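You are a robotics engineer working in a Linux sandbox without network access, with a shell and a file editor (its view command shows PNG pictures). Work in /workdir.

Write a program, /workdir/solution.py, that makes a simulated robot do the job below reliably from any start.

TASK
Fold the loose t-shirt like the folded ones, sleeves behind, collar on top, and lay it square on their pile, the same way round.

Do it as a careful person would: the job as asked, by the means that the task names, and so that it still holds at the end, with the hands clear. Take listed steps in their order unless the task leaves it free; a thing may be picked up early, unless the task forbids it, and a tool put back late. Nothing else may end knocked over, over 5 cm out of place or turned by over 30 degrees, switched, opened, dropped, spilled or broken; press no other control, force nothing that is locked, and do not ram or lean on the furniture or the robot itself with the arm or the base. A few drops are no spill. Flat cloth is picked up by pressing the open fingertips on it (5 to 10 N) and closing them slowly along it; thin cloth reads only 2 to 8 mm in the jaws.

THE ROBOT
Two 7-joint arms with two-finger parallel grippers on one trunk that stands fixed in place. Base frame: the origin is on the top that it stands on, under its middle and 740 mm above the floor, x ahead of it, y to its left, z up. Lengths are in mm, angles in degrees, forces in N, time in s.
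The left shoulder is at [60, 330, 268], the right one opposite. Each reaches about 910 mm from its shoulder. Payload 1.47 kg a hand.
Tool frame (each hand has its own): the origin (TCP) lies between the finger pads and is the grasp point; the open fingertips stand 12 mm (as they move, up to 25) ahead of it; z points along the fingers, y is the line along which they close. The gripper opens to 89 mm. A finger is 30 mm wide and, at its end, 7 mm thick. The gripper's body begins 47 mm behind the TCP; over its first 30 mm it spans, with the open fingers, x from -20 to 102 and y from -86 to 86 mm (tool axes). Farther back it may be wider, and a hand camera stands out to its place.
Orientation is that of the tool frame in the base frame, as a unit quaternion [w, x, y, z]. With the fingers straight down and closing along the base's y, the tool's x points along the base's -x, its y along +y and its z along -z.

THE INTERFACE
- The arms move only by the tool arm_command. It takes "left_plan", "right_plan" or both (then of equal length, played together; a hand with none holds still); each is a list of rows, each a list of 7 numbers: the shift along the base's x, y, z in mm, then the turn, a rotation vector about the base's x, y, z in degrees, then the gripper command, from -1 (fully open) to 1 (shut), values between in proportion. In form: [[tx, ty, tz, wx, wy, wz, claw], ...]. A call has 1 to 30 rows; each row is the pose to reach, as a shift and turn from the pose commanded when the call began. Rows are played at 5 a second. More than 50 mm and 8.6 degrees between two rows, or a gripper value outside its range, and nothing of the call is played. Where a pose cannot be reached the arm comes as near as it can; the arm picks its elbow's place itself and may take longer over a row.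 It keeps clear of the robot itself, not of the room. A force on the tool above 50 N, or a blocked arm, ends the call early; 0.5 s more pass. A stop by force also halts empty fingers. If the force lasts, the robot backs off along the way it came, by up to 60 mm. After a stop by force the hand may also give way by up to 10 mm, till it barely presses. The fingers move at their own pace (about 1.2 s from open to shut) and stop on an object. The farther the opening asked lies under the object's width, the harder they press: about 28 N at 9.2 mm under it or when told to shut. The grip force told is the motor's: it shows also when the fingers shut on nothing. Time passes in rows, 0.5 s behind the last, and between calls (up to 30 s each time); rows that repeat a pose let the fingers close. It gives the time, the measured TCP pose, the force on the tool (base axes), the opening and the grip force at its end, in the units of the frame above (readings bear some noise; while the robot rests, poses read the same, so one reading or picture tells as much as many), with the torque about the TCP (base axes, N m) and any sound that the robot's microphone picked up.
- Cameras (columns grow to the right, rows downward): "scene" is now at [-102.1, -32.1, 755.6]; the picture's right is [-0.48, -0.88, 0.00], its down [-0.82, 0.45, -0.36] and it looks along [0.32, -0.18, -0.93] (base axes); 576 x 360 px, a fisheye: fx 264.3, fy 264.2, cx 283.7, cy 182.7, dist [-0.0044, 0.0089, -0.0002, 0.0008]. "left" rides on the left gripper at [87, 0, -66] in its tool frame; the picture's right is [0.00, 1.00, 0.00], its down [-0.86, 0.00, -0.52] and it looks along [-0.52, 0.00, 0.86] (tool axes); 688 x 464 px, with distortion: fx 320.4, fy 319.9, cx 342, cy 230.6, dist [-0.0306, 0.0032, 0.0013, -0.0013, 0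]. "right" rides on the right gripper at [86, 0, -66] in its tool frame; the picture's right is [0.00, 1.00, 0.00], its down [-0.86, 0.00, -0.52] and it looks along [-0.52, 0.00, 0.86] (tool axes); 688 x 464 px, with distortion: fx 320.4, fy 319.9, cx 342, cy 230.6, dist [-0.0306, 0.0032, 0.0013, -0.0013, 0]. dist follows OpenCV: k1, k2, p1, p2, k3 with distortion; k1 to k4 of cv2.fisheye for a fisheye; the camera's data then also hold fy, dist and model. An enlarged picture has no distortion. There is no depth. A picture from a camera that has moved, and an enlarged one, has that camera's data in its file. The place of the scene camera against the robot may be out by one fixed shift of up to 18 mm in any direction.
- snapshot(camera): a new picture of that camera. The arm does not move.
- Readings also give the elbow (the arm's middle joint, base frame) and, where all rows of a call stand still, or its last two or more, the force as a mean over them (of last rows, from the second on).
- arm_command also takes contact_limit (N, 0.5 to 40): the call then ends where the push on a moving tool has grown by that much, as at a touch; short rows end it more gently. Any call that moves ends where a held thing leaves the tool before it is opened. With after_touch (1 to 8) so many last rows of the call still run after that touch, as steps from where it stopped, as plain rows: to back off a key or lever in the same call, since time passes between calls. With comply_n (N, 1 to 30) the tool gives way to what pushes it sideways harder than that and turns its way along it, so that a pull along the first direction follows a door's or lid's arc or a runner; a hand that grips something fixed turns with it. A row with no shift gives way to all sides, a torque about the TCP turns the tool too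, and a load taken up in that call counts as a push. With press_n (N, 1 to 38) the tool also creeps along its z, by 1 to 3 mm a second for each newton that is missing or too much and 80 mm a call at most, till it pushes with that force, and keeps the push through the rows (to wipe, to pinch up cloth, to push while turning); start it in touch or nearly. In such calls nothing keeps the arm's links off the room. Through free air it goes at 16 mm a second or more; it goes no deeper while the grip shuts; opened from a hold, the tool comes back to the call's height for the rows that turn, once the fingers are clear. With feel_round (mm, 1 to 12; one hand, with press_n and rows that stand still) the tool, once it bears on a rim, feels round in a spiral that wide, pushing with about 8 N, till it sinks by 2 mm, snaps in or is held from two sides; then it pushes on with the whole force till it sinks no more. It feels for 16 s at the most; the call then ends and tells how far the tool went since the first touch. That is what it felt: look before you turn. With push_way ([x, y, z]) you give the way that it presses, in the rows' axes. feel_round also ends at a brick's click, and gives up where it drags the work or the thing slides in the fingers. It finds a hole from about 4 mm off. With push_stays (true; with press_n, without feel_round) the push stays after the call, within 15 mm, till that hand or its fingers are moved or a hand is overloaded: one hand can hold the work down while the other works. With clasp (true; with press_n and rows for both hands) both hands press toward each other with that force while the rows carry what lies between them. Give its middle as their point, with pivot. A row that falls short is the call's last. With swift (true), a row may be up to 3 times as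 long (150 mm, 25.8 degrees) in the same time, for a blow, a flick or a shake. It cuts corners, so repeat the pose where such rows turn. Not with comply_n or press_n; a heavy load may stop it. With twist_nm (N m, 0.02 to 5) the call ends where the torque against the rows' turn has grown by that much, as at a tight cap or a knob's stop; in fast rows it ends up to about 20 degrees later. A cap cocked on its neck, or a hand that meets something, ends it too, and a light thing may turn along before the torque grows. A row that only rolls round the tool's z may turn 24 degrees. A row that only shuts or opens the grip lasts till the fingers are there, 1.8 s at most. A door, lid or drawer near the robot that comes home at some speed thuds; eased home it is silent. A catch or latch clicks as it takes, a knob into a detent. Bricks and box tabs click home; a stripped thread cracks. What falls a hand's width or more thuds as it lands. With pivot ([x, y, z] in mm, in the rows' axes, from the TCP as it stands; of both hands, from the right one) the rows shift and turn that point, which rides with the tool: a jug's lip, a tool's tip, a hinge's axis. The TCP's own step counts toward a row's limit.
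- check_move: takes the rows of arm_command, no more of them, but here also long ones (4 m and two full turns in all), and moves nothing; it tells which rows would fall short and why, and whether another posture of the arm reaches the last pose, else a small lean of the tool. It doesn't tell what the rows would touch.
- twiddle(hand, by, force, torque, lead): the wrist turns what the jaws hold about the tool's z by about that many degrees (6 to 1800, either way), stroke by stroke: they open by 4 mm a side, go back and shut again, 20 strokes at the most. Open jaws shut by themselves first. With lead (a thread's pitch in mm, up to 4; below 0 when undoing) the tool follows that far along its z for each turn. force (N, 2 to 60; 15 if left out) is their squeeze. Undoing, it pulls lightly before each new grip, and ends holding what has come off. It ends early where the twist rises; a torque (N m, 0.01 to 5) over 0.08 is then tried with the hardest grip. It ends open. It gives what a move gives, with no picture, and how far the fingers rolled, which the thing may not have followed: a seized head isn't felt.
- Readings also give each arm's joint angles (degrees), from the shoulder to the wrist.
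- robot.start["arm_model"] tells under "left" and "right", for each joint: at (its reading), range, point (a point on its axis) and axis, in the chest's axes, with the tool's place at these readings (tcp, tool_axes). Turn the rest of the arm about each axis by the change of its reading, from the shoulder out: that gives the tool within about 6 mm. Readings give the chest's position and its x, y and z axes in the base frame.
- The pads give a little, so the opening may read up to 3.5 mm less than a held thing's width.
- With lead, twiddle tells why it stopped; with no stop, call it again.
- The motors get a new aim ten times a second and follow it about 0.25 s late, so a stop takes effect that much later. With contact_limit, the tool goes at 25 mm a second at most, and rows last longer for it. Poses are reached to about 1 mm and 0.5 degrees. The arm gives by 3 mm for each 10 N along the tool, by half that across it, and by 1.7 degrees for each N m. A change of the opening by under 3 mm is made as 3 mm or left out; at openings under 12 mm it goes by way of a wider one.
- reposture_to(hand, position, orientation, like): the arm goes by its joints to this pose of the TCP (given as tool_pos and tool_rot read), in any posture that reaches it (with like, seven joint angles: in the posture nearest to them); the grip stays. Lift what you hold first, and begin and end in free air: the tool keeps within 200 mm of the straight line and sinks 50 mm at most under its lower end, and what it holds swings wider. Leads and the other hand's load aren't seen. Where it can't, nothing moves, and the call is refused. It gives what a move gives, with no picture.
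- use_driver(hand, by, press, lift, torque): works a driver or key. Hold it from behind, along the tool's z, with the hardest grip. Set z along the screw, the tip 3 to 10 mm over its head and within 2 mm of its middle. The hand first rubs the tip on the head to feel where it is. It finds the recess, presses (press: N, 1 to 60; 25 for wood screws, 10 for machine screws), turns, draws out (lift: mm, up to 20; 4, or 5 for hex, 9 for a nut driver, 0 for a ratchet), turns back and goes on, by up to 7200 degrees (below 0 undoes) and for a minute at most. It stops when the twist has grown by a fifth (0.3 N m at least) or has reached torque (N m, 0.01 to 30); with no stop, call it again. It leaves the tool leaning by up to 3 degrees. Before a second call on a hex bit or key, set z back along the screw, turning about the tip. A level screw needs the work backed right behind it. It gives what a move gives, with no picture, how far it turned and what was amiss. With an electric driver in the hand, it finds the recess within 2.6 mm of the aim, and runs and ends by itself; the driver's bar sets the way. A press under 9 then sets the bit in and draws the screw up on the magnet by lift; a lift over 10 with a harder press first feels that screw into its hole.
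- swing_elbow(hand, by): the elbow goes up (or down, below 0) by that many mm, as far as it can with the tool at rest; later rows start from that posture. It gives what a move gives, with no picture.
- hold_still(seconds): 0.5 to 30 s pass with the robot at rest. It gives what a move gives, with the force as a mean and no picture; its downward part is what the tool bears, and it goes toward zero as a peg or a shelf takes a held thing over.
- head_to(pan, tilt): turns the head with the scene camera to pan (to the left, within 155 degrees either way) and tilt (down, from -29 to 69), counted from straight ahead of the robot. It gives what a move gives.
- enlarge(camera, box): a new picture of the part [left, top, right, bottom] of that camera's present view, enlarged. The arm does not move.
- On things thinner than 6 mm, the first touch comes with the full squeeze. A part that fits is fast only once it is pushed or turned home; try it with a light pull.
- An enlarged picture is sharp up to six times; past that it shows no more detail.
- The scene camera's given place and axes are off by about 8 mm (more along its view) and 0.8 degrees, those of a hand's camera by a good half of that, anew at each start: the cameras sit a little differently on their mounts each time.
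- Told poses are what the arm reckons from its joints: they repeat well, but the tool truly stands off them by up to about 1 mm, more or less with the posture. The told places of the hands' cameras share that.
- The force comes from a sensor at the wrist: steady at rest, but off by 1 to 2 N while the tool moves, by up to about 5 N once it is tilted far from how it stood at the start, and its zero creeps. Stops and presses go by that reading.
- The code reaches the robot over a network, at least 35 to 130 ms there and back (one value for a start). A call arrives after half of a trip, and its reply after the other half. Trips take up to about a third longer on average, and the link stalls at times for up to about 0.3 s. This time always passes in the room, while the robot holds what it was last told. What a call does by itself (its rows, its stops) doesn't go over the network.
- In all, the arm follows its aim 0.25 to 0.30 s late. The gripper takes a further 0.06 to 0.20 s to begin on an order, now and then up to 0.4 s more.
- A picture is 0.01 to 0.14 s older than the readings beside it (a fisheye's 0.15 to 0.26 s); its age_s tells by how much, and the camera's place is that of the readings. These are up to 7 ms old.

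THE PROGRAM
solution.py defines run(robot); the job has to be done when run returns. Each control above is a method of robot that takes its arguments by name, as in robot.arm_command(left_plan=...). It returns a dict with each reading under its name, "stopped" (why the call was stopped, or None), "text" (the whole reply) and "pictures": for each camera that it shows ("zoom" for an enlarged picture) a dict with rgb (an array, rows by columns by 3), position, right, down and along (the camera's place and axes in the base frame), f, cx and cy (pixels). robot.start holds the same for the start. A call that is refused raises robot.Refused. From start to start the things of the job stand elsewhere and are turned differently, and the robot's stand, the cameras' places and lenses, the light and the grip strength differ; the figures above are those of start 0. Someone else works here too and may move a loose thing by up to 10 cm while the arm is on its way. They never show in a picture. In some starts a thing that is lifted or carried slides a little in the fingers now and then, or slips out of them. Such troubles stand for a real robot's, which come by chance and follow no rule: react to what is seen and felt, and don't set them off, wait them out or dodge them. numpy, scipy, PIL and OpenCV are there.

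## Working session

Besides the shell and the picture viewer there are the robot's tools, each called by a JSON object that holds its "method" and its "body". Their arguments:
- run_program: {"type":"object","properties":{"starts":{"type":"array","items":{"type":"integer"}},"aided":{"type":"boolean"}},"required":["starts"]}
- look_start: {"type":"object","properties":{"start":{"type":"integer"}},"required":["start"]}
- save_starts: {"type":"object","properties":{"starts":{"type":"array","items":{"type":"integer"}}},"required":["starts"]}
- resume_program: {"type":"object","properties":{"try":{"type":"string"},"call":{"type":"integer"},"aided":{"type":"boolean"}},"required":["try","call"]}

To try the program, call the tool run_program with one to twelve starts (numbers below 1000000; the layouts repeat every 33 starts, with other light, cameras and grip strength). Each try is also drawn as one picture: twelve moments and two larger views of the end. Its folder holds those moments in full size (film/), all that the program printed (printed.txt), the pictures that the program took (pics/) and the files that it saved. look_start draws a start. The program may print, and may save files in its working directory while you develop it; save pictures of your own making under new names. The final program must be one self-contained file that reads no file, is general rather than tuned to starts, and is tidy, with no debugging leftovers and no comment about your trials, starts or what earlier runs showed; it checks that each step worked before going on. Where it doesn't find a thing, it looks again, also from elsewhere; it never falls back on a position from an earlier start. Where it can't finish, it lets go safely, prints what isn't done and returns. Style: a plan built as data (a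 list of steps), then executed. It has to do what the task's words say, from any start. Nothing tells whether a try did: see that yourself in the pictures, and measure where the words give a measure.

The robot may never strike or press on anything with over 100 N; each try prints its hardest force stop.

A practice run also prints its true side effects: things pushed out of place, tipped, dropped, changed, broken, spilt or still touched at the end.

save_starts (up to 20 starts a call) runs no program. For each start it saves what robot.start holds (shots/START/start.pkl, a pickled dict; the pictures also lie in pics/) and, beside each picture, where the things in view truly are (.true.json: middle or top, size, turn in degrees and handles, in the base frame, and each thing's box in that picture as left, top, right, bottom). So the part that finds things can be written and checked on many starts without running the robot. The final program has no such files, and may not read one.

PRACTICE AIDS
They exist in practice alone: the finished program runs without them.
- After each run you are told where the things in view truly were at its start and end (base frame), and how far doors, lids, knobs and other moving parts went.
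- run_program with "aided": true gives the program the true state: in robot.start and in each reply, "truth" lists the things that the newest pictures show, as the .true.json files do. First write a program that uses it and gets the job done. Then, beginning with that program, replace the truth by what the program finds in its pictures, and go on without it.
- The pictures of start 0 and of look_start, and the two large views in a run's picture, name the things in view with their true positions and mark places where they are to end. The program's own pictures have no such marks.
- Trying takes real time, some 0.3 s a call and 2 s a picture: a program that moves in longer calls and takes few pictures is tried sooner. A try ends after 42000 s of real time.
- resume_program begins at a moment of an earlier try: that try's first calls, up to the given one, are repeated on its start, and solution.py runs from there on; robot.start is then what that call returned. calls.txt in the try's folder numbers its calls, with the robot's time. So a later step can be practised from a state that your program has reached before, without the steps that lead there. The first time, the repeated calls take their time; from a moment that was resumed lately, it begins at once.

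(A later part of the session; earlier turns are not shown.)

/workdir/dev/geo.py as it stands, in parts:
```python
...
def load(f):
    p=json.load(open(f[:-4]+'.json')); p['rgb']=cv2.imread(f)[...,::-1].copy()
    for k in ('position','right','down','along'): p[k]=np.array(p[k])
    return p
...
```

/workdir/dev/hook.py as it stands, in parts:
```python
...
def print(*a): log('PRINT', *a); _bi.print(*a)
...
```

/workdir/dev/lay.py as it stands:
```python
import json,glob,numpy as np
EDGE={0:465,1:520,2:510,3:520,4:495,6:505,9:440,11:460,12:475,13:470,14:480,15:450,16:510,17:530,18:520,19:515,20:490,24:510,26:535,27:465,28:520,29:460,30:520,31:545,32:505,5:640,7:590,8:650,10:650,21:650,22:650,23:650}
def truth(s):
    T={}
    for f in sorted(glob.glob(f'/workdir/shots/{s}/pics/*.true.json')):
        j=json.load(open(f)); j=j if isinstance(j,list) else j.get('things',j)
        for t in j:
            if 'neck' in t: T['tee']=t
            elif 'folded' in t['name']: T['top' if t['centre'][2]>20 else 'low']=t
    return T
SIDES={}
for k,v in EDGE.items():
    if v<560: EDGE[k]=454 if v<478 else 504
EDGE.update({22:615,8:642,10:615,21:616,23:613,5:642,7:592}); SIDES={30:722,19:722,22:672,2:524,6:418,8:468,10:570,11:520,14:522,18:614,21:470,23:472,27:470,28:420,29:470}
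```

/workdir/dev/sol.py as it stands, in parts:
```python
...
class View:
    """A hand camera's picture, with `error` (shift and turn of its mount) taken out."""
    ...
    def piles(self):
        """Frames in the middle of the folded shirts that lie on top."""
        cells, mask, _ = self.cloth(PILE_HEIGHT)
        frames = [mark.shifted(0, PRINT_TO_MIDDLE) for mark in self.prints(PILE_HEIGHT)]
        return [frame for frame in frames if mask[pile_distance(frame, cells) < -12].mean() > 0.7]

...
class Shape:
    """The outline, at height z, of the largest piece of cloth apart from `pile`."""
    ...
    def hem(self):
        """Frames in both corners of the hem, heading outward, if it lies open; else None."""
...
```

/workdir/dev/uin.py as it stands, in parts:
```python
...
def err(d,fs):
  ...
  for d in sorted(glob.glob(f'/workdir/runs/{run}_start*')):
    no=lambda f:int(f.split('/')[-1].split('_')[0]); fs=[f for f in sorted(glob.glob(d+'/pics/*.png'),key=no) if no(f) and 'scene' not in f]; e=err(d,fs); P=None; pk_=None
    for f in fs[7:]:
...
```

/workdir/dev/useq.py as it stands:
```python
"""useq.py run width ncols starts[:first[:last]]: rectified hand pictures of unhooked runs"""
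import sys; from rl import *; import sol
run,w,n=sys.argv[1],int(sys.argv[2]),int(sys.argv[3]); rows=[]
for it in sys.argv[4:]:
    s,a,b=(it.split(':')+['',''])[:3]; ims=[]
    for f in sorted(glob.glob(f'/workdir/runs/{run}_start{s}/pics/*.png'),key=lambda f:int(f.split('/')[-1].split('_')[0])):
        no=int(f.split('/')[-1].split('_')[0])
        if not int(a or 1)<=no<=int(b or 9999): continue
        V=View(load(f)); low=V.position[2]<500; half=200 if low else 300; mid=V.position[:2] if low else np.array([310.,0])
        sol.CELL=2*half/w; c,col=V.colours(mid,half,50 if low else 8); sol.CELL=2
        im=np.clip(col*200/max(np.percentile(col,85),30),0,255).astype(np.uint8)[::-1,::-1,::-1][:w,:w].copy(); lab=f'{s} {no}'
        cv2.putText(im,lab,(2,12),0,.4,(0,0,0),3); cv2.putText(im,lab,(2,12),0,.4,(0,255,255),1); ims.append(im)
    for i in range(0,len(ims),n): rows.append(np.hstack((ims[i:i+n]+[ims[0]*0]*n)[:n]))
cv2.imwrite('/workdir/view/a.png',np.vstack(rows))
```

View /workdir/view/b.png

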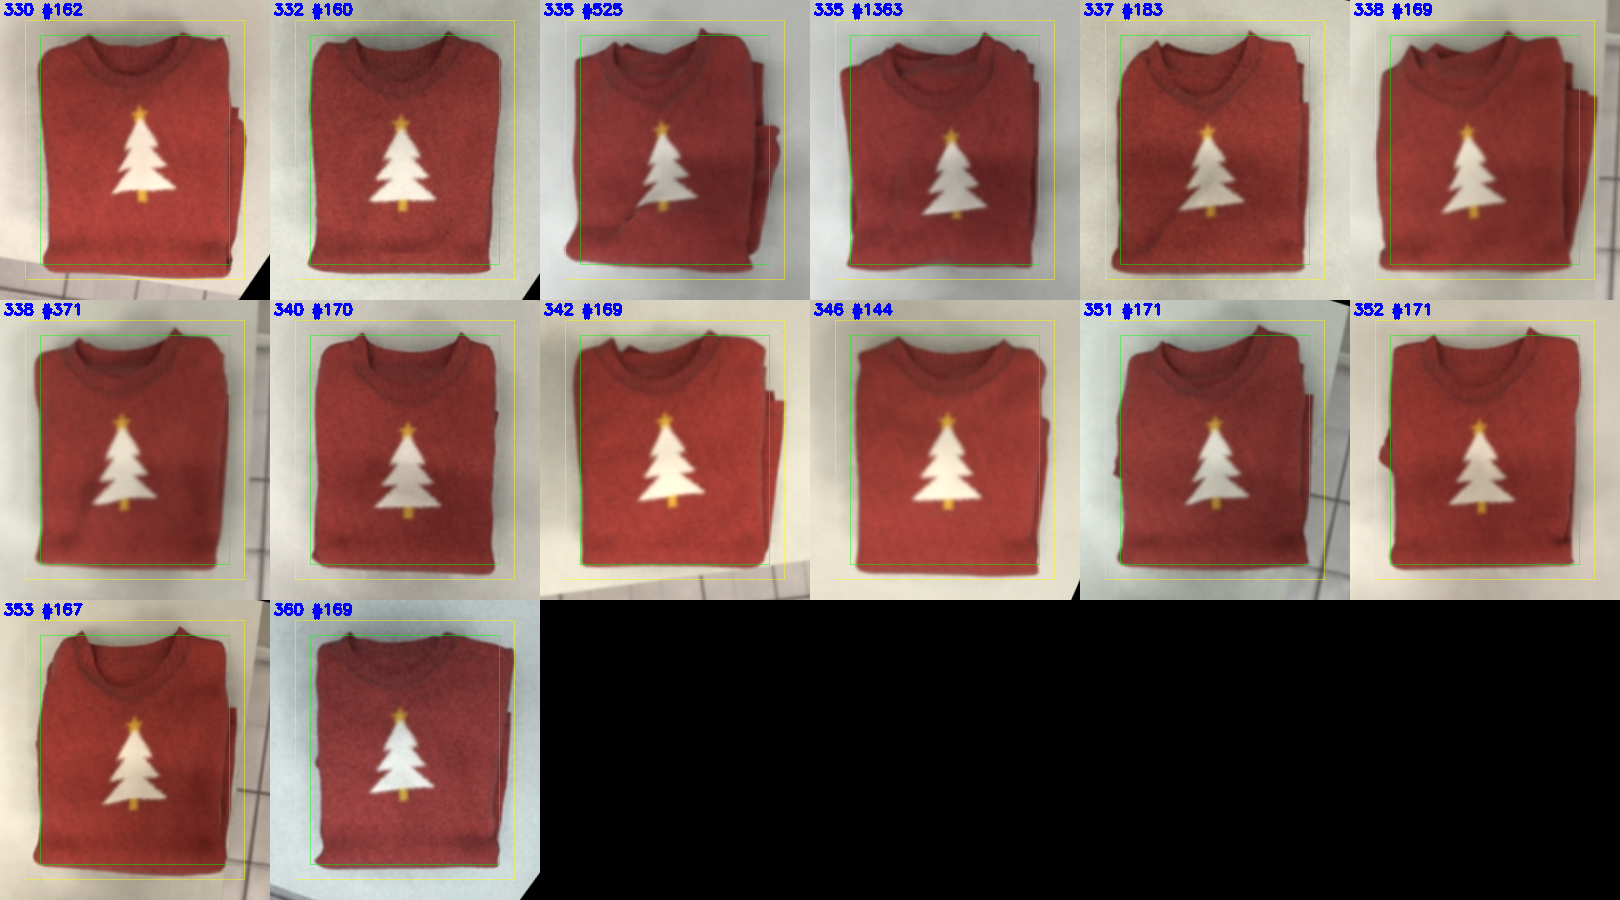

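View /workdir/view/a.png

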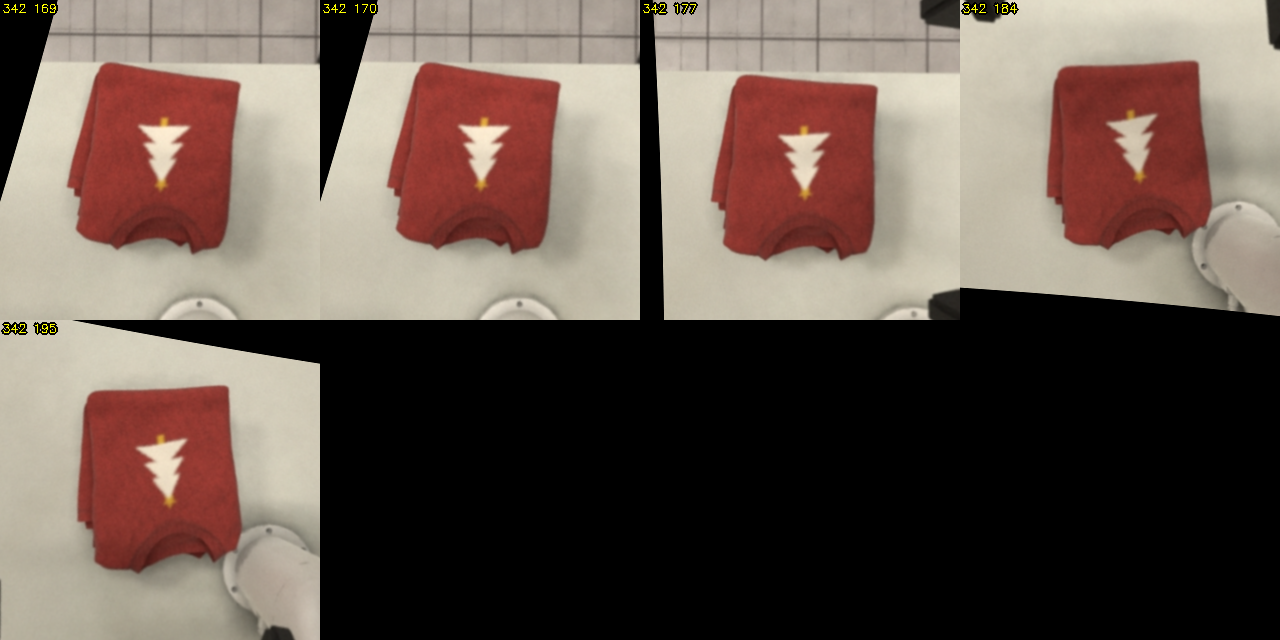

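```bash
cd /workdir/dev; cat mock.py; cat lays.py | head -40
```

```text
import sys,pickle,time,os
from sol import *; import sol
from lay import *
from why import why
V=float(os.environ.get('V',1e9))
np.set_printoptions(precision=0,suppress=True,linewidth=200)
class Mock:
    class Refused(Exception): pass
    def __init__(s,st): s.start=pickle.load(open(f'/workdir/shots/{st}/start.pkl','rb'))
def best(A,*alts):
    r=A.choices(*alts); return r[0] if r else (np.inf,{},[])
def park(A):
    for h,c in best(A,{})[1].items(): A.reading[h+'_joint angles']=np.degrees(c.start)
P=lambda f:'(%.0f,%.0f)'%tuple(f.origin)
def test(st,only=None):
    T=truth(st); J=Job(Mock(st)); A=J.arms; pile=J.pile=Frame(T['top']['centre'][:2],T['top']['yaw']+90); walled=J.walled=pile.along[0]>0; end=J.table_end=EDGE[st]
    if walled: A.walls=(-np.inf,end-10)
    park(A); site=J.site=folding_site(end,walled); B=berth(pile); early=abs(pile_corners(pile)[:,1]).min()<245
    out=[f"{st:2d} {P(pile)}{pile.heading%360:.0f}>{P(B)}{B.heading%360:.0f}{'*'*int(early)} site{P(site)}"]
    def rec(n,*alts):
        if only and n not in only: return
        c,ch,w=best(A,*alts); x=''
        if c>30 and V<1e9:
            sol.WORST_COST=1000; c,ch,w=best(A,*alts); sol.WORST_COST=30
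        for h in w: x+=h[0]*(len(w)==1)+(f'/{ch[h].path.cost:.1f}' if ch[h].path.cost>1 else '')+'s'*int(np.isfinite(ch[h].swing))
        if c>6: out.append(f'{n}:{c:.0f}{x}'+('!!!' if c>30 else ''))
        if c>V and ch: out.append('\n'+why(A,ch)+'\n')
    c=np.array(T['tee']['centre'][:2]); a=np.array(T['tee']['own_corners'][3][:2]); tip=Frame(a,bearing(a-c)).shifted(0,30)
    J.pile=B if early else pile; tail=drawing_line(J.pile,end,walled); out.append(f'tail{P(tail)}')
    rec('draw',*J.draw(tip))
    rec('slide',*sliding(way_round_base(pile,B),42)); p=B; n=0
    while norm(p.origin-pile.origin)>25+3*n:
        q=next_stop(p,pile); n+=1; rec('back',*pushing(p,q)); p=q
        if only==['back']: out.append(P(q)+'b%.0f,e%.0f'%(pile_distance(q,np.array(list(BASE.values()))).min()-63,end-pile_corners(q)[:,0].max()))
    rec('str',stretching({'left':Frame(tail.at(0,-80),100),'right':Frame(tail.at(-410,0),-80)},site,end))
    far=min(end-45,450)
    rec('lay',*J.lay([Frame((far-230,s*152),s*135) for s in (1,-1)]))
    rec('tiplay',*J.lay([Frame((far-230,70),180),Frame((far,255),90)])); rec('sidelay',*J.lay([Frame((site.origin[0]+10,152),135),Frame((site.origin[0]+320,152),45)]))
    rec('farlay',*J.lay([Frame((far,s*152),s*45) for s in (1,-1)]))
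    for s in(1,-1): rec('side',folding_side(site,s,(175,342),(140,35)))
    rec('half',*(folding_half(site,436,p,c) for c,p in enumerate(np.linspace(max(min(end-60,400)-site.origin[0]-208,10),10,4))))
    class S: middle=site.at(0,220)
    J.seen=S; sd=[[Frame(site.at(s*152,0),s*135),Frame(site.at(s*215,345),s*60)] for s in(1,-1)]
    rec('flip',*J.lay(*sd,over=True)); rec('turn',*J.lay(*sd,over=False))
    for s in (1,-1):
        hem=[Frame(site.at(s*160,15),s*125),Frame(site.at(s*205,305),s*35)]
        rec('hflip',*J.lay(hem,over=True)); rec('hturn',*J.lay(hem,over=False)); rec('fflip',*J.lay([hem[1],Frame((min(end-25,site.origin[0]+440),-s*100),-s*40)],over=True))
    if walled: rec('spin',*turning_round(Frame(site.at(0,120),180),packet_place(end,walled)))
    rec('carry',*carries(packet_place(end,walled).shifted(0,-114),B))
    J.pile=B
    rec('off',*(o for h in (0,90,-90) for o in J.draw(Frame(B.origin,h),50)))
    print(*out,flush=True)
if __name__=='__main__':
    only=[a for a in sys.argv[1:] if not a.isdigit()]
    for st in [int(a) for a in sys.argv[1:] if a.isdigit()] or sorted(EDGE): test(st,only)
import sys; from rl import *
R=[]
for run in sys.argv[1:]:
  for d in sorted(glob.glob(f'/workdir/runs/{run}_start*')):
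    L=open(d+'/log.txt').read()
    for x in re.finditer('STEP fold the left',L):
        m=int(re.findall(r' SHAPE m(\d+)',L[:x.start()])[-1]); S,t=pk(f'{d}/m{m:02d}.pkl'); B,l=S.body(Frame((80,0),0)); h=S.hem()
        if not h: continue
        rest=L[x.end():].split('STEP spread')[0]; N=re.findall(r'NEAT (\w)\w+ \[(.*?)\]',rest); fmt=lambda n:n[0]+str([round(float(v)) for v in n[1].split()]).replace(' ','')
        a,b=B.local(S.points); sl=[S.edge(B,s,300,400).max() for s in (1,-1)]; ha,hb=B.local(np.array(t['own_corners'])[:2,:2])
        R.append((len(S.points)*4//1000,d[15:].replace('start','')+f':{m}','len %.0f slv %.0f %.0f skew %.0f'%(l,*sl,wrap(2*(bearing(h[0].origin-h[1].origin)-B.heading-90))/2),'twist %.0f'%ha.mean(),fmt(N[0]) if N else 'FAULT' if 'FAULT' in rest else 'UNDONE',fmt(N[-1]) if N and len(N[-1][1].split())==6 and 'FAULT' not in rest else ''))
for r in sorted(R): print(*r)
```

```bash
cd /workdir/dev; timeout 550 python3 mock.py back 2>&1 | cut -c1-170; python3 useq.py 030 150 12 335:30
```

```text
 0 (274,341)193>(315,355)188* site(55,0) tail(350,130) (283,350)b46,e45
 1 (321,390)170>(321,385)172 site(84,0) tail(370,150)
 2 (253,151)191>(315,355)188* site(84,0) tail(370,130) (342,163)b116,e36 (263,152)b63,e115
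 3 (198,157)189>(315,355)188* site(84,0) tail(370,130) (340,177)b108,e38 (208,158)b33,e170
 4 (279,409)175>(315,385)175 site(84,0) tail(370,150) (317,406)b72,e65 (289,408)b44,e93
 5 (275,-282)357>(315,-345)357* site(115,0) tail(370,270) (318,-284)b78,e205 (285,-283)b45,e238
 6 (190,120)180>(315,340)180* site(84,0) tail(390,110) (315,120)b119,e74 (200,120)b55,e190
 7 (106,-542)359>(315,-385)359 site(87,0) tail(370,150) (312,-546)b120,e164 (116,-542)b54,e360
 8 (221,-165)2>(315,-343)2* site(115,0) tail(390,290) (309,-162)b91,e216 (231,-165)b27,e293
 9 (166,545)157>(315,385)172 site(55,0) tail(350,190) (334,521)b123,e-7 (176,544)b70,e152
10 (285,-226)23>(315,-355)8* site(110,0) tail(370,270) (297,-224)b72,e192
11 (271,268)193>(315,355)188* site(55,0) tail(350,130) (326,276)b78,e1 (281,269)b33,e47
12 (167,511)171>(315,385)172 site(55,0) tail(350,190) (329,488)b101,e-2 (177,510)b37,e151
13 (185,550)160>(315,385)172 site(55,0) tail(350,190) (335,529)b129,e-8 (195,549)b78,e133
14 (259,145)176>(315,347)176* site(84,0) tail(390,110) (301,142)b95,e83 (269,144)b68,e114
15 (169,523)198>(315,385)188 site(55,0) tail(350,190) (293,540)b104,e34 (179,524)b24,e149
16 (321,382)184>(321,382)184 site(84,0) tail(370,150)
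17 (318,222)161>(318,355)172* site(84,0) tail(370,130) (300,225)b75,e78
18 (275,258)152>(315,363)167* site(84,0) tail(370,130) (290,255)b64,e81
19 (252,482)175>(315,385)175 site(84,0) tail(370,150) (323,476)b91,e59 (262,481)b41,e120
20 (212,513)167>(315,385)172 site(84,0) tail(370,150) (331,496)b106,e47 (222,512)b47,e156
21 (217,-117)27>(315,-361)12* site(111,0) tail(370,270) (261,-108)b89,e223 (227,-115)b61,e258
22 (273,-402)347>(315,-385)352 site(110,0) tail(370,210) (312,-407)b83,e177 (283,-403)b53,e206
23 (219,-143)16>(315,-355)8* site(108,0) tail(370,270) (284,-134)b88,e202 (229,-142)b42,e258
24 (300,341)158>(315,355)172* site(84,0) tail(370,130)
26 (295,279)179>(315,341)179* site(84,0) tail(390,110) (314,279)b77,e74
27 (266,210)200>(315,355)188* site(55,0) tail(350,130) (334,220)b88,e-7 (276,211)b35,e52
28 (233,68)165>(315,355)172* site(84,0) tail(370,130) (274,62)b132,e104 (243,67)b112,e135
29 (216,169)188>(315,355)188* site(55,0) tail(350,130) (339,186)b103,e-11 (226,170)b28,e102
30 (281,512)214>(315,385)199 site(84,0) tail(370,150) (272,509)b82,e93
31 (237,141)171>(315,355)172* site(84,0) tail(370,130) (284,134)b88,e93 (247,140)b56,e131
32 (265,154)160>(315,355)172* site(84,0) tail(370,130) (286,151)b81,e91
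```

View /workdir/view/a.png

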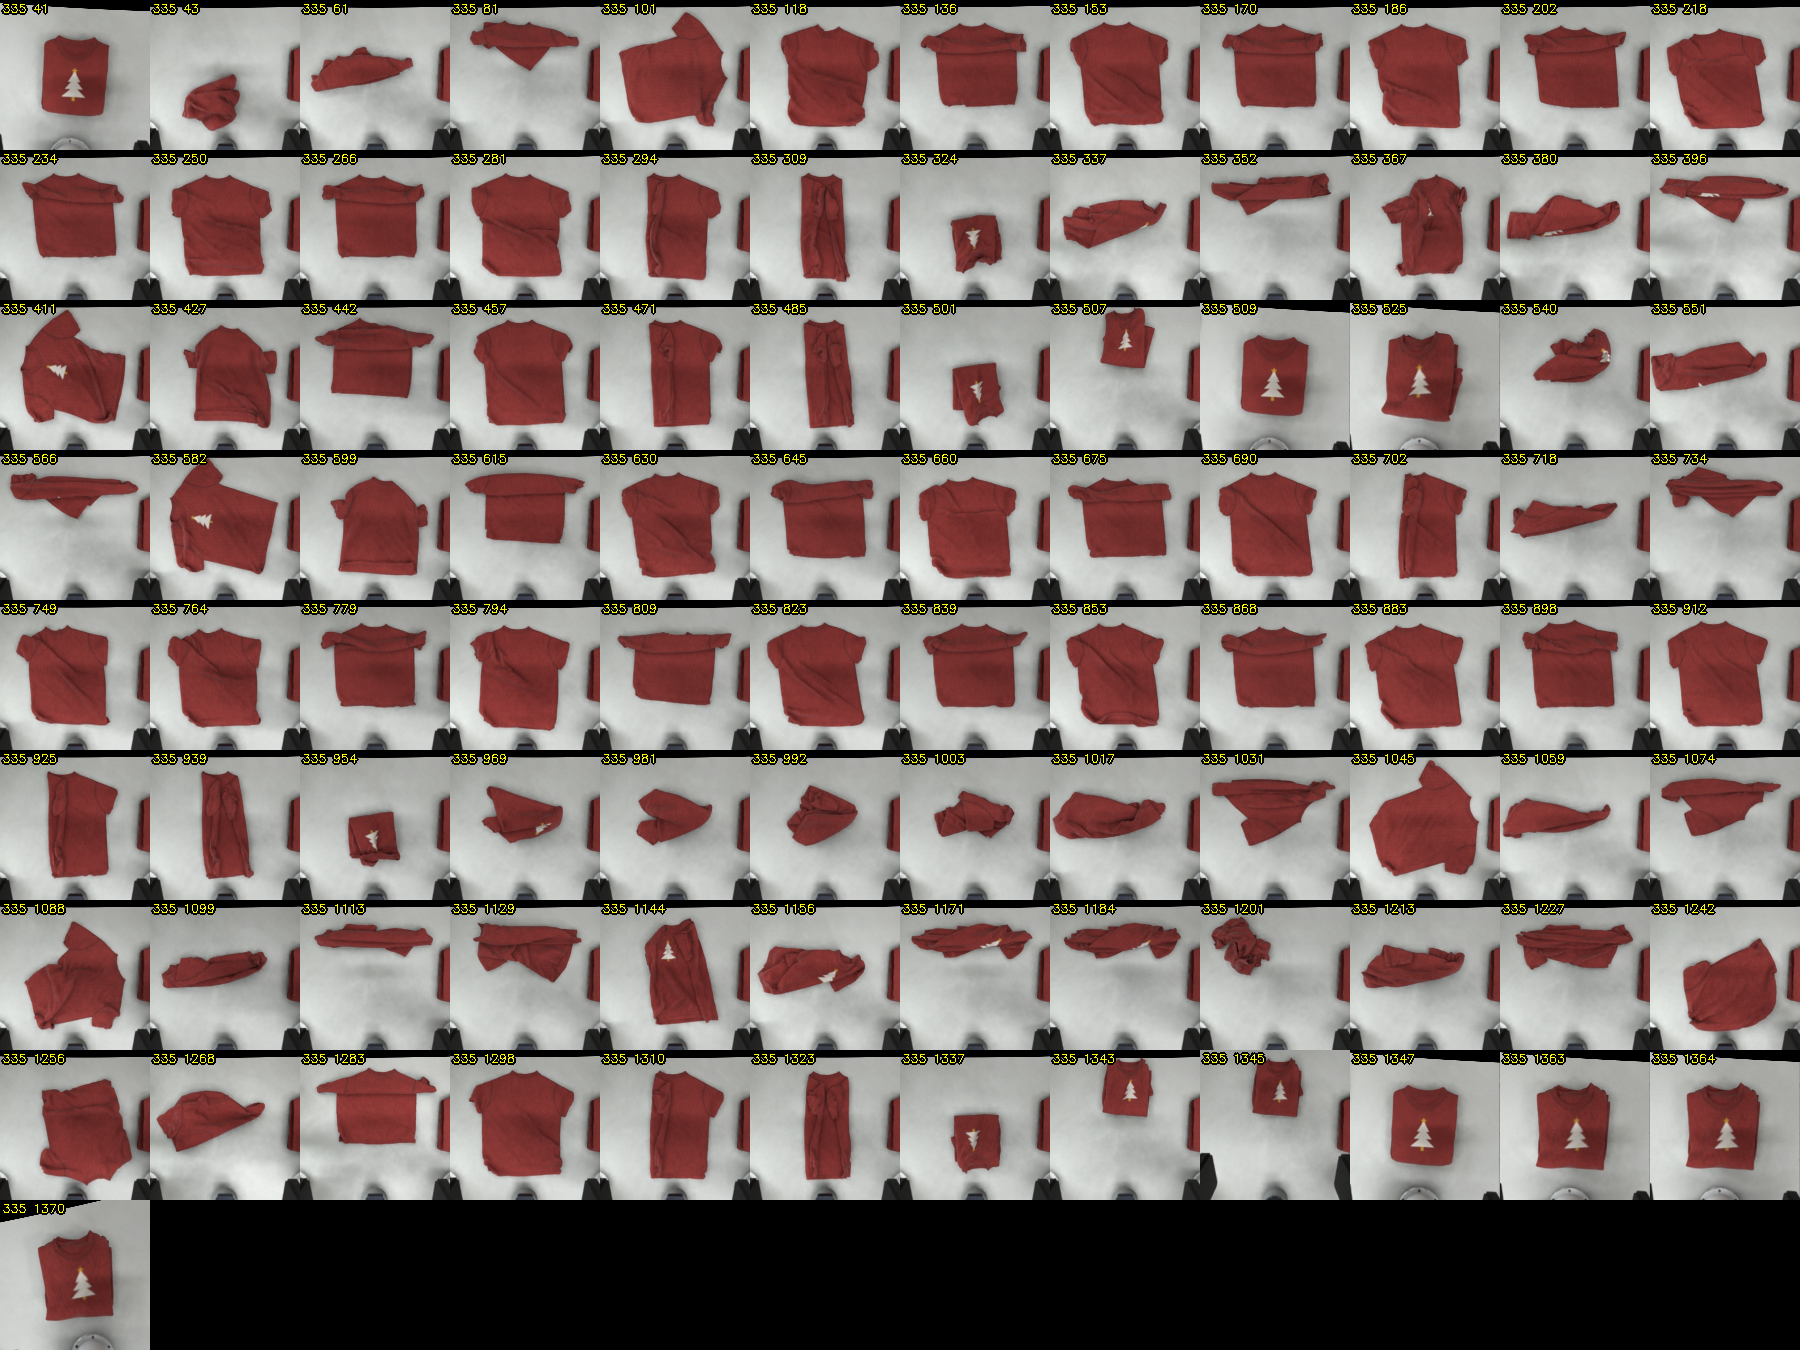

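```bash
cd /workdir/dev; python3 useq.py 030 150 12 337:50:170 338:45:372 340:50:160 351:50:160 352:50:160 353:50:160; cp ../view/a.png ../view/b.png; python3 useq.py 030 400 4 335:136:218 335:839:853
```

```text
(no output)
```

View /workdir/view/b.png

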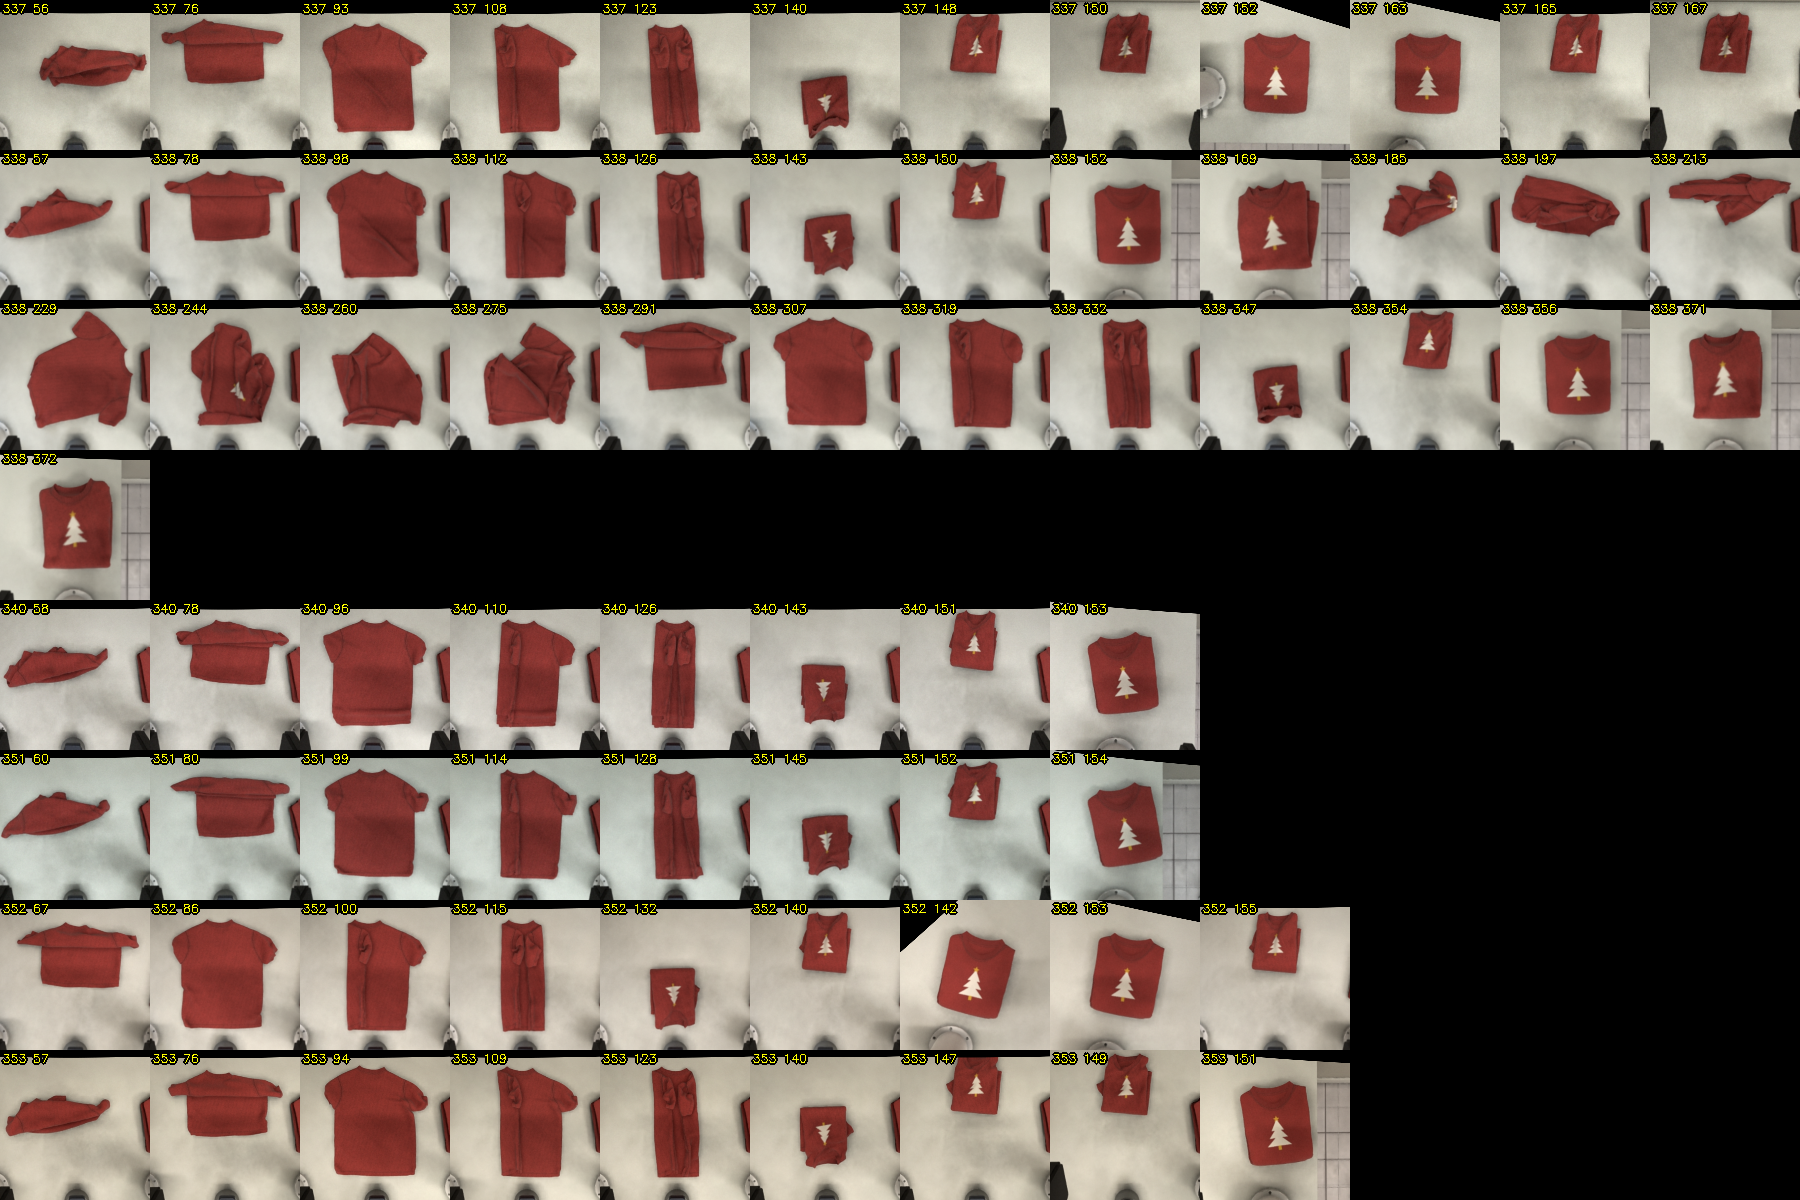

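View /workdir/view/a.png

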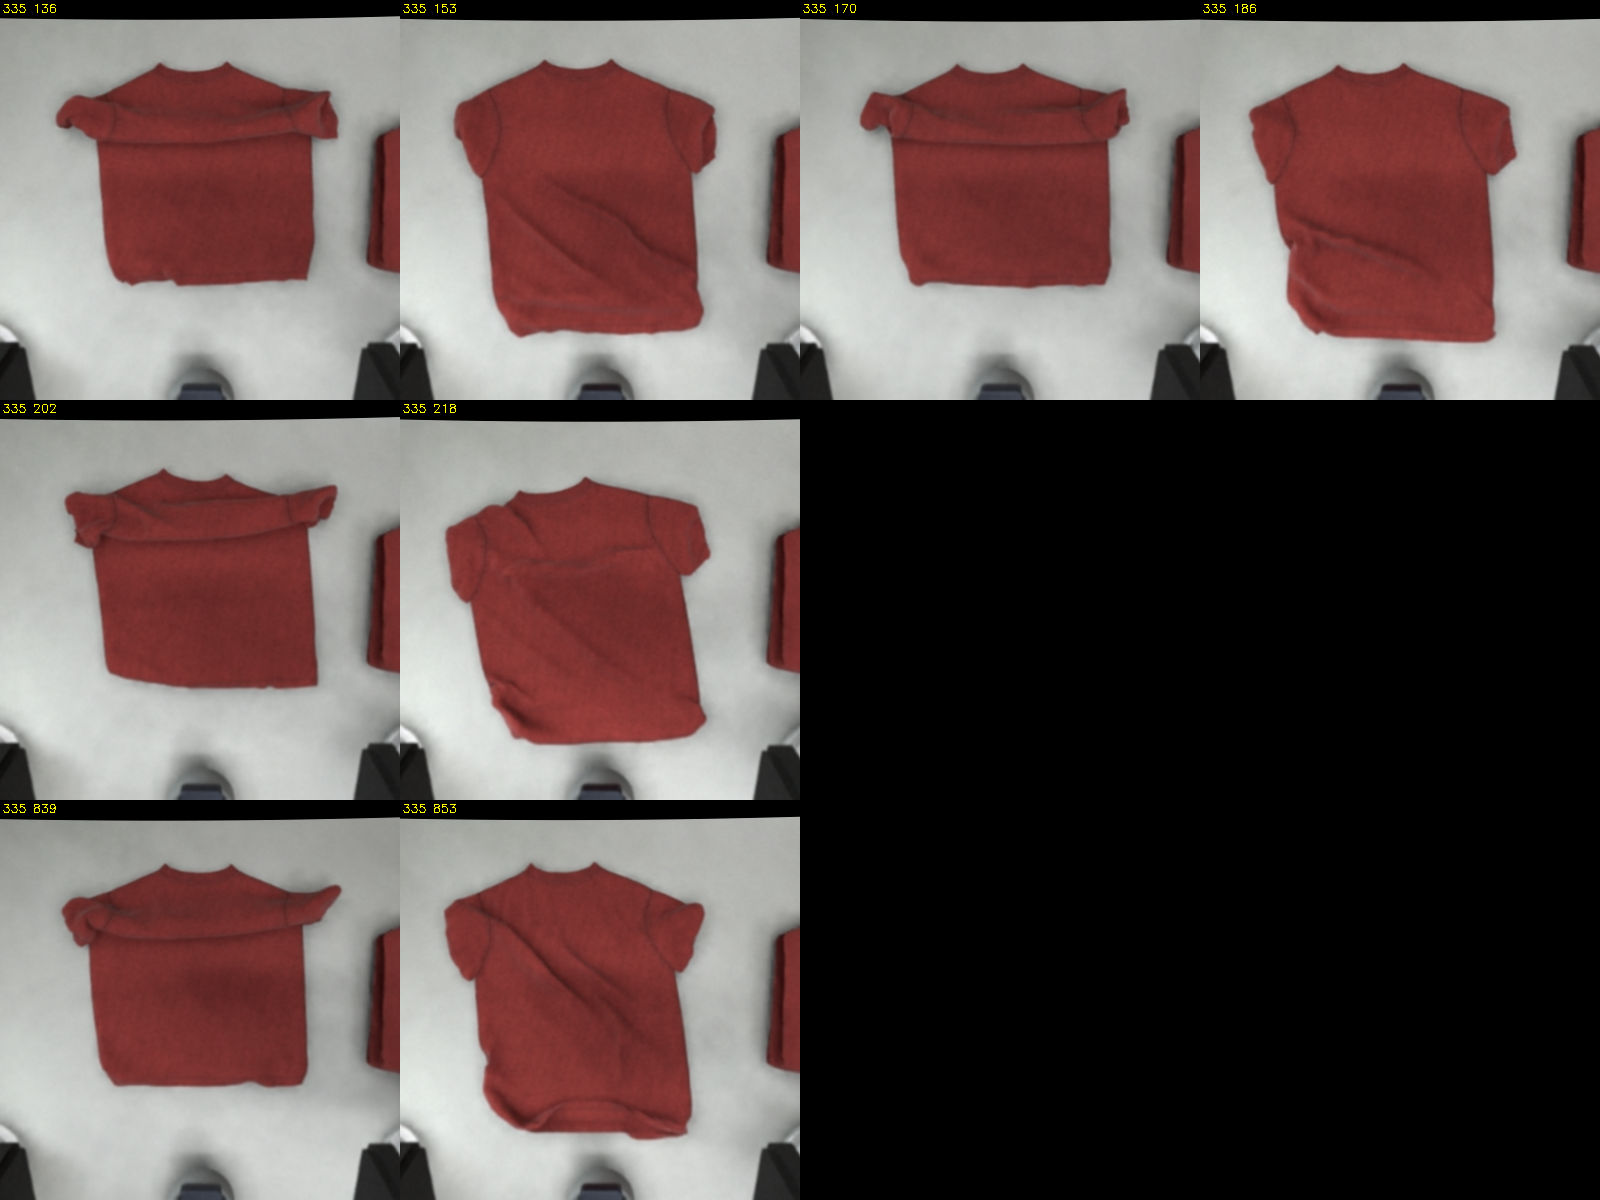

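```bash
cd /workdir/dev; cat > cal.py <<'EOF'
import sys; from rl import *
src=open('uin.py').read(); exec(src[src.index('def err'):src.index('ims=[]')])
for d in sorted(glob.glob('/workdir/runs/030_start*')):
    no=lambda f:int(f.split('/')[-1].split('_')[0]); fs=[f for f in sorted(glob.glob(d+'/pics/*.png'),key=no) if no(f) and 'scene' not in f]; e=err(d,fs)
    hand=fs[-1].split('_')[-1]
    print(d[-3:],e.round(2),[View(load(f),e).piles()[:1] for f in fs[:9] if f.endswith(hand)][:4])
    if d.endswith('335'):
        for n in (136,170,202,839):
            f=[f for f in fs if no(f)==n][0]; S=Shape(View(load(f),e),F(315,-345,-3),640,6); print(n,S.hem())
EOF
python3 cal.py; sed -n 105,150p ../runs/030_start335/calls.txt | awk '{printf "%s:%s:%s ", $1,$2,substr($4,1,4)} END {print ""}';  sed -n 55,85p ../runs/030_start340/calls.txt | awk '{printf "%s:%s:%s ", $1,$2,substr($4,1,4)} END {print ""}'; cat h_lay.py
```

```text
330 [ 0.2  6.3  1.1 -0.1  0.  -0. ] [[F(274.4,338.2,-167.2)], [F(274.6,337.8,-167.0)], [F(274.1,337.5,-166.5)], [F(274.4,338.2,-167.0)]]
332 [-0.7 -0.4 -3.2  0.1  0.1  0.4] [[F(253.2,147.8,-168.1)], [F(253.1,148.2,-168.7)], [F(253.6,147.7,-168.3)], [F(253.1,147.9,-168.2)]]
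335 [ 0.6  2.9 -6.2 -0.1 -0.5 -0.1] [[], [F(274.8,-279.5,-2.6)], [F(275.7,-279.5,-2.8)], [F(275.0,-280.4,-3.2)]]
136 [F(186.4,128.6,138.0), F(188.4,-157.4,-132.0)]
170 [F(183.6,138.4,132.0), F(179.6,-153.6,-138.0)]
202 [F(199.1,142.0,132.0), F(177.1,-170.0,-138.0)]
839 [F(181.5,134.6,135.0), F(179.5,-147.4,-135.0)]
337 [-2.2  1.2 -2.9 -0.4 -0.1 -0.2] [[], [F(106.9,-540.5,-0.9)], [], [F(106.5,-540.4,-1.0)]]
338 [-8.5 -0.2 -2.8 -0.2 -0.3 -0.1] [[F(220.3,-164.0,2.5)], [F(220.3,-163.8,2.4)], [F(221.2,-163.2,2.7)], [F(221.0,-163.9,2.3)]]
340 [ 1.4  3.  -7.9 -0.3  0.2 -0.3] [[F(284.2,-224.5,23.5)], [F(283.8,-224.9,23.5)], [F(284.6,-224.4,23.9)], [F(284.7,-225.1,23.8)]]
342 [  1.2   3.5 -12.2  -0.4   0.3  -0.5] [[], [F(165.8,509.4,171.1)], [F(166.3,509.5,171.2)], [F(165.3,509.7,171.9)]]
346 [-0.9  3.7 -3.   0.2 -0.7  0.2] [[F(321.8,380.4,-175.7)], [F(321.7,380.8,-176.3)], [F(321.7,380.2,-175.7)], [F(321.4,380.5,-175.6)]]
351 [-2.6 -0.4 -4.7 -0.1 -0.   0.1] [[F(216.0,-116.0,27.8)], [F(215.9,-115.5,27.5)], [F(216.4,-115.9,27.6)], [F(216.7,-116.1,27.3)]]
352 [-0.5 -0.6  2.4  0.2 -0.4 -0.6] [[F(272.9,-400.2,-12.7)], [], [F(272.6,-399.9,-12.3)], [F(273.2,-400.0,-12.4)]]
353 [-5.7  0.8  1.9 -0.1 -0.3  0.3] [[F(219.1,-141.2,16.2)], [F(219.2,-141.1,16.0)], [F(218.7,-141.0,16.4)], [F(219.1,-140.7,16.1)]]
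360 [  3.4  -0.7 -11.9  -0.3   0.4  -0. ] [[], [F(281.3,511.5,-144.9)], [F(281.7,511.8,-145.3)], [F(281.4,512.1,-145.1)]]
105:242.3:repo 106:244.0:arm_ 107:244.1:snap 108:248.6:repo 109:251.1:repo 110:252.8:arm_ 111:253.9:arm_ 112:256.6:arm_ 113:257.6:arm_ 114:263.3:arm_ 115:266.1:arm_ 116:268.1:arm_ 117:275.5:arm_ 118:277.7:repo 119:281.4:repo 120:283.2:arm_ 121:283.3:snap 122:286.5:repo 123:288.9:repo 124:290.7:arm_ 125:291.8:arm_ 126:294.4:arm_ 127:295.9:arm_ 128:296.8:arm_ 129:299.4:arm_ 130:301.9:arm_ 131:304.5:arm_ 132:310.8:arm_ 133:312.9:repo 134:315.6:repo 135:318.3:arm_ 136:318.4:snap 137:322.8:repo 138:325.1:repo 139:326.8:arm_ 140:328.0:arm_ 141:330.7:arm_ 142:331.6:arm_ 143:334.1:arm_ 144:337.0:arm_ 145:339.0:arm_ 146:346.4:arm_ 147:348.8:repo 148:352.5:repo 149:354.2:arm_ 150:354.4:snap 
55:93.3:arm_ 56:95.7:arm_ 57:99.0:arm_ 58:105.7:arm_ 59:107.9:repo 60:109.9:repo 61:111.6:arm_ 62:111.7:snap 63:115.7:repo 64:118.2:repo 65:119.6:arm_ 66:120.7:arm_ 67:123.4:arm_ 68:124.2:arm_ 69:129.8:arm_ 70:132.7:arm_ 71:134.1:arm_ 72:141.7:arm_ 73:144.2:repo 74:147.5:repo 75:149.3:arm_ 76:149.4:snap 77:151.5:repo 78:153.1:repo 79:154.8:arm_ 80:155.8:arm_ 81:158.5:arm_ 82:159.3:arm_ 83:161.8:arm_ 84:171.2:arm_ 85:173.8:repo 
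PILES={0:(274,341,193),1:(321,390,170),2:(253,151,191),3:(198,157,189),4:(279,409,175),5:(275,-282,357),6:(190,120,180),7:(106,-542,359),8:(221,-165,2),9:(166,545,157),10:(285,-226,23),11:(271,268,193),12:(167,511,171),13:(185,550,160),14:(259,145,176),15:(169,523,198),16:(321,382,184),17:(318,222,161),18:(275,258,152),19:(252,482,175),20:(212,513,167),21:(217,-117,27),22:(273,-402,347),23:(219,-143,16),24:(300,341,158),26:(295,279,179),27:(266,210,200),28:(233,68,165),29:(216,169,188),30:(281,512,214),31:(237,141,171),32:(265,154,160)}
def _lay(self, r):
    if 'layout' not in G:
        G['layout']=s=min(PILES,key=lambda k:norm(self.pile.origin-PILES[k][:2])+2*abs(wrap(self.pile.heading-PILES[k][2])))
        G['fault']=list(VAR.get(s,[])); globals().update(SET.get(s,{})); log('TUNE',s,VAR.get(s),SET.get(s))
_wrapm(Job,'measure_pile',_lay)
```

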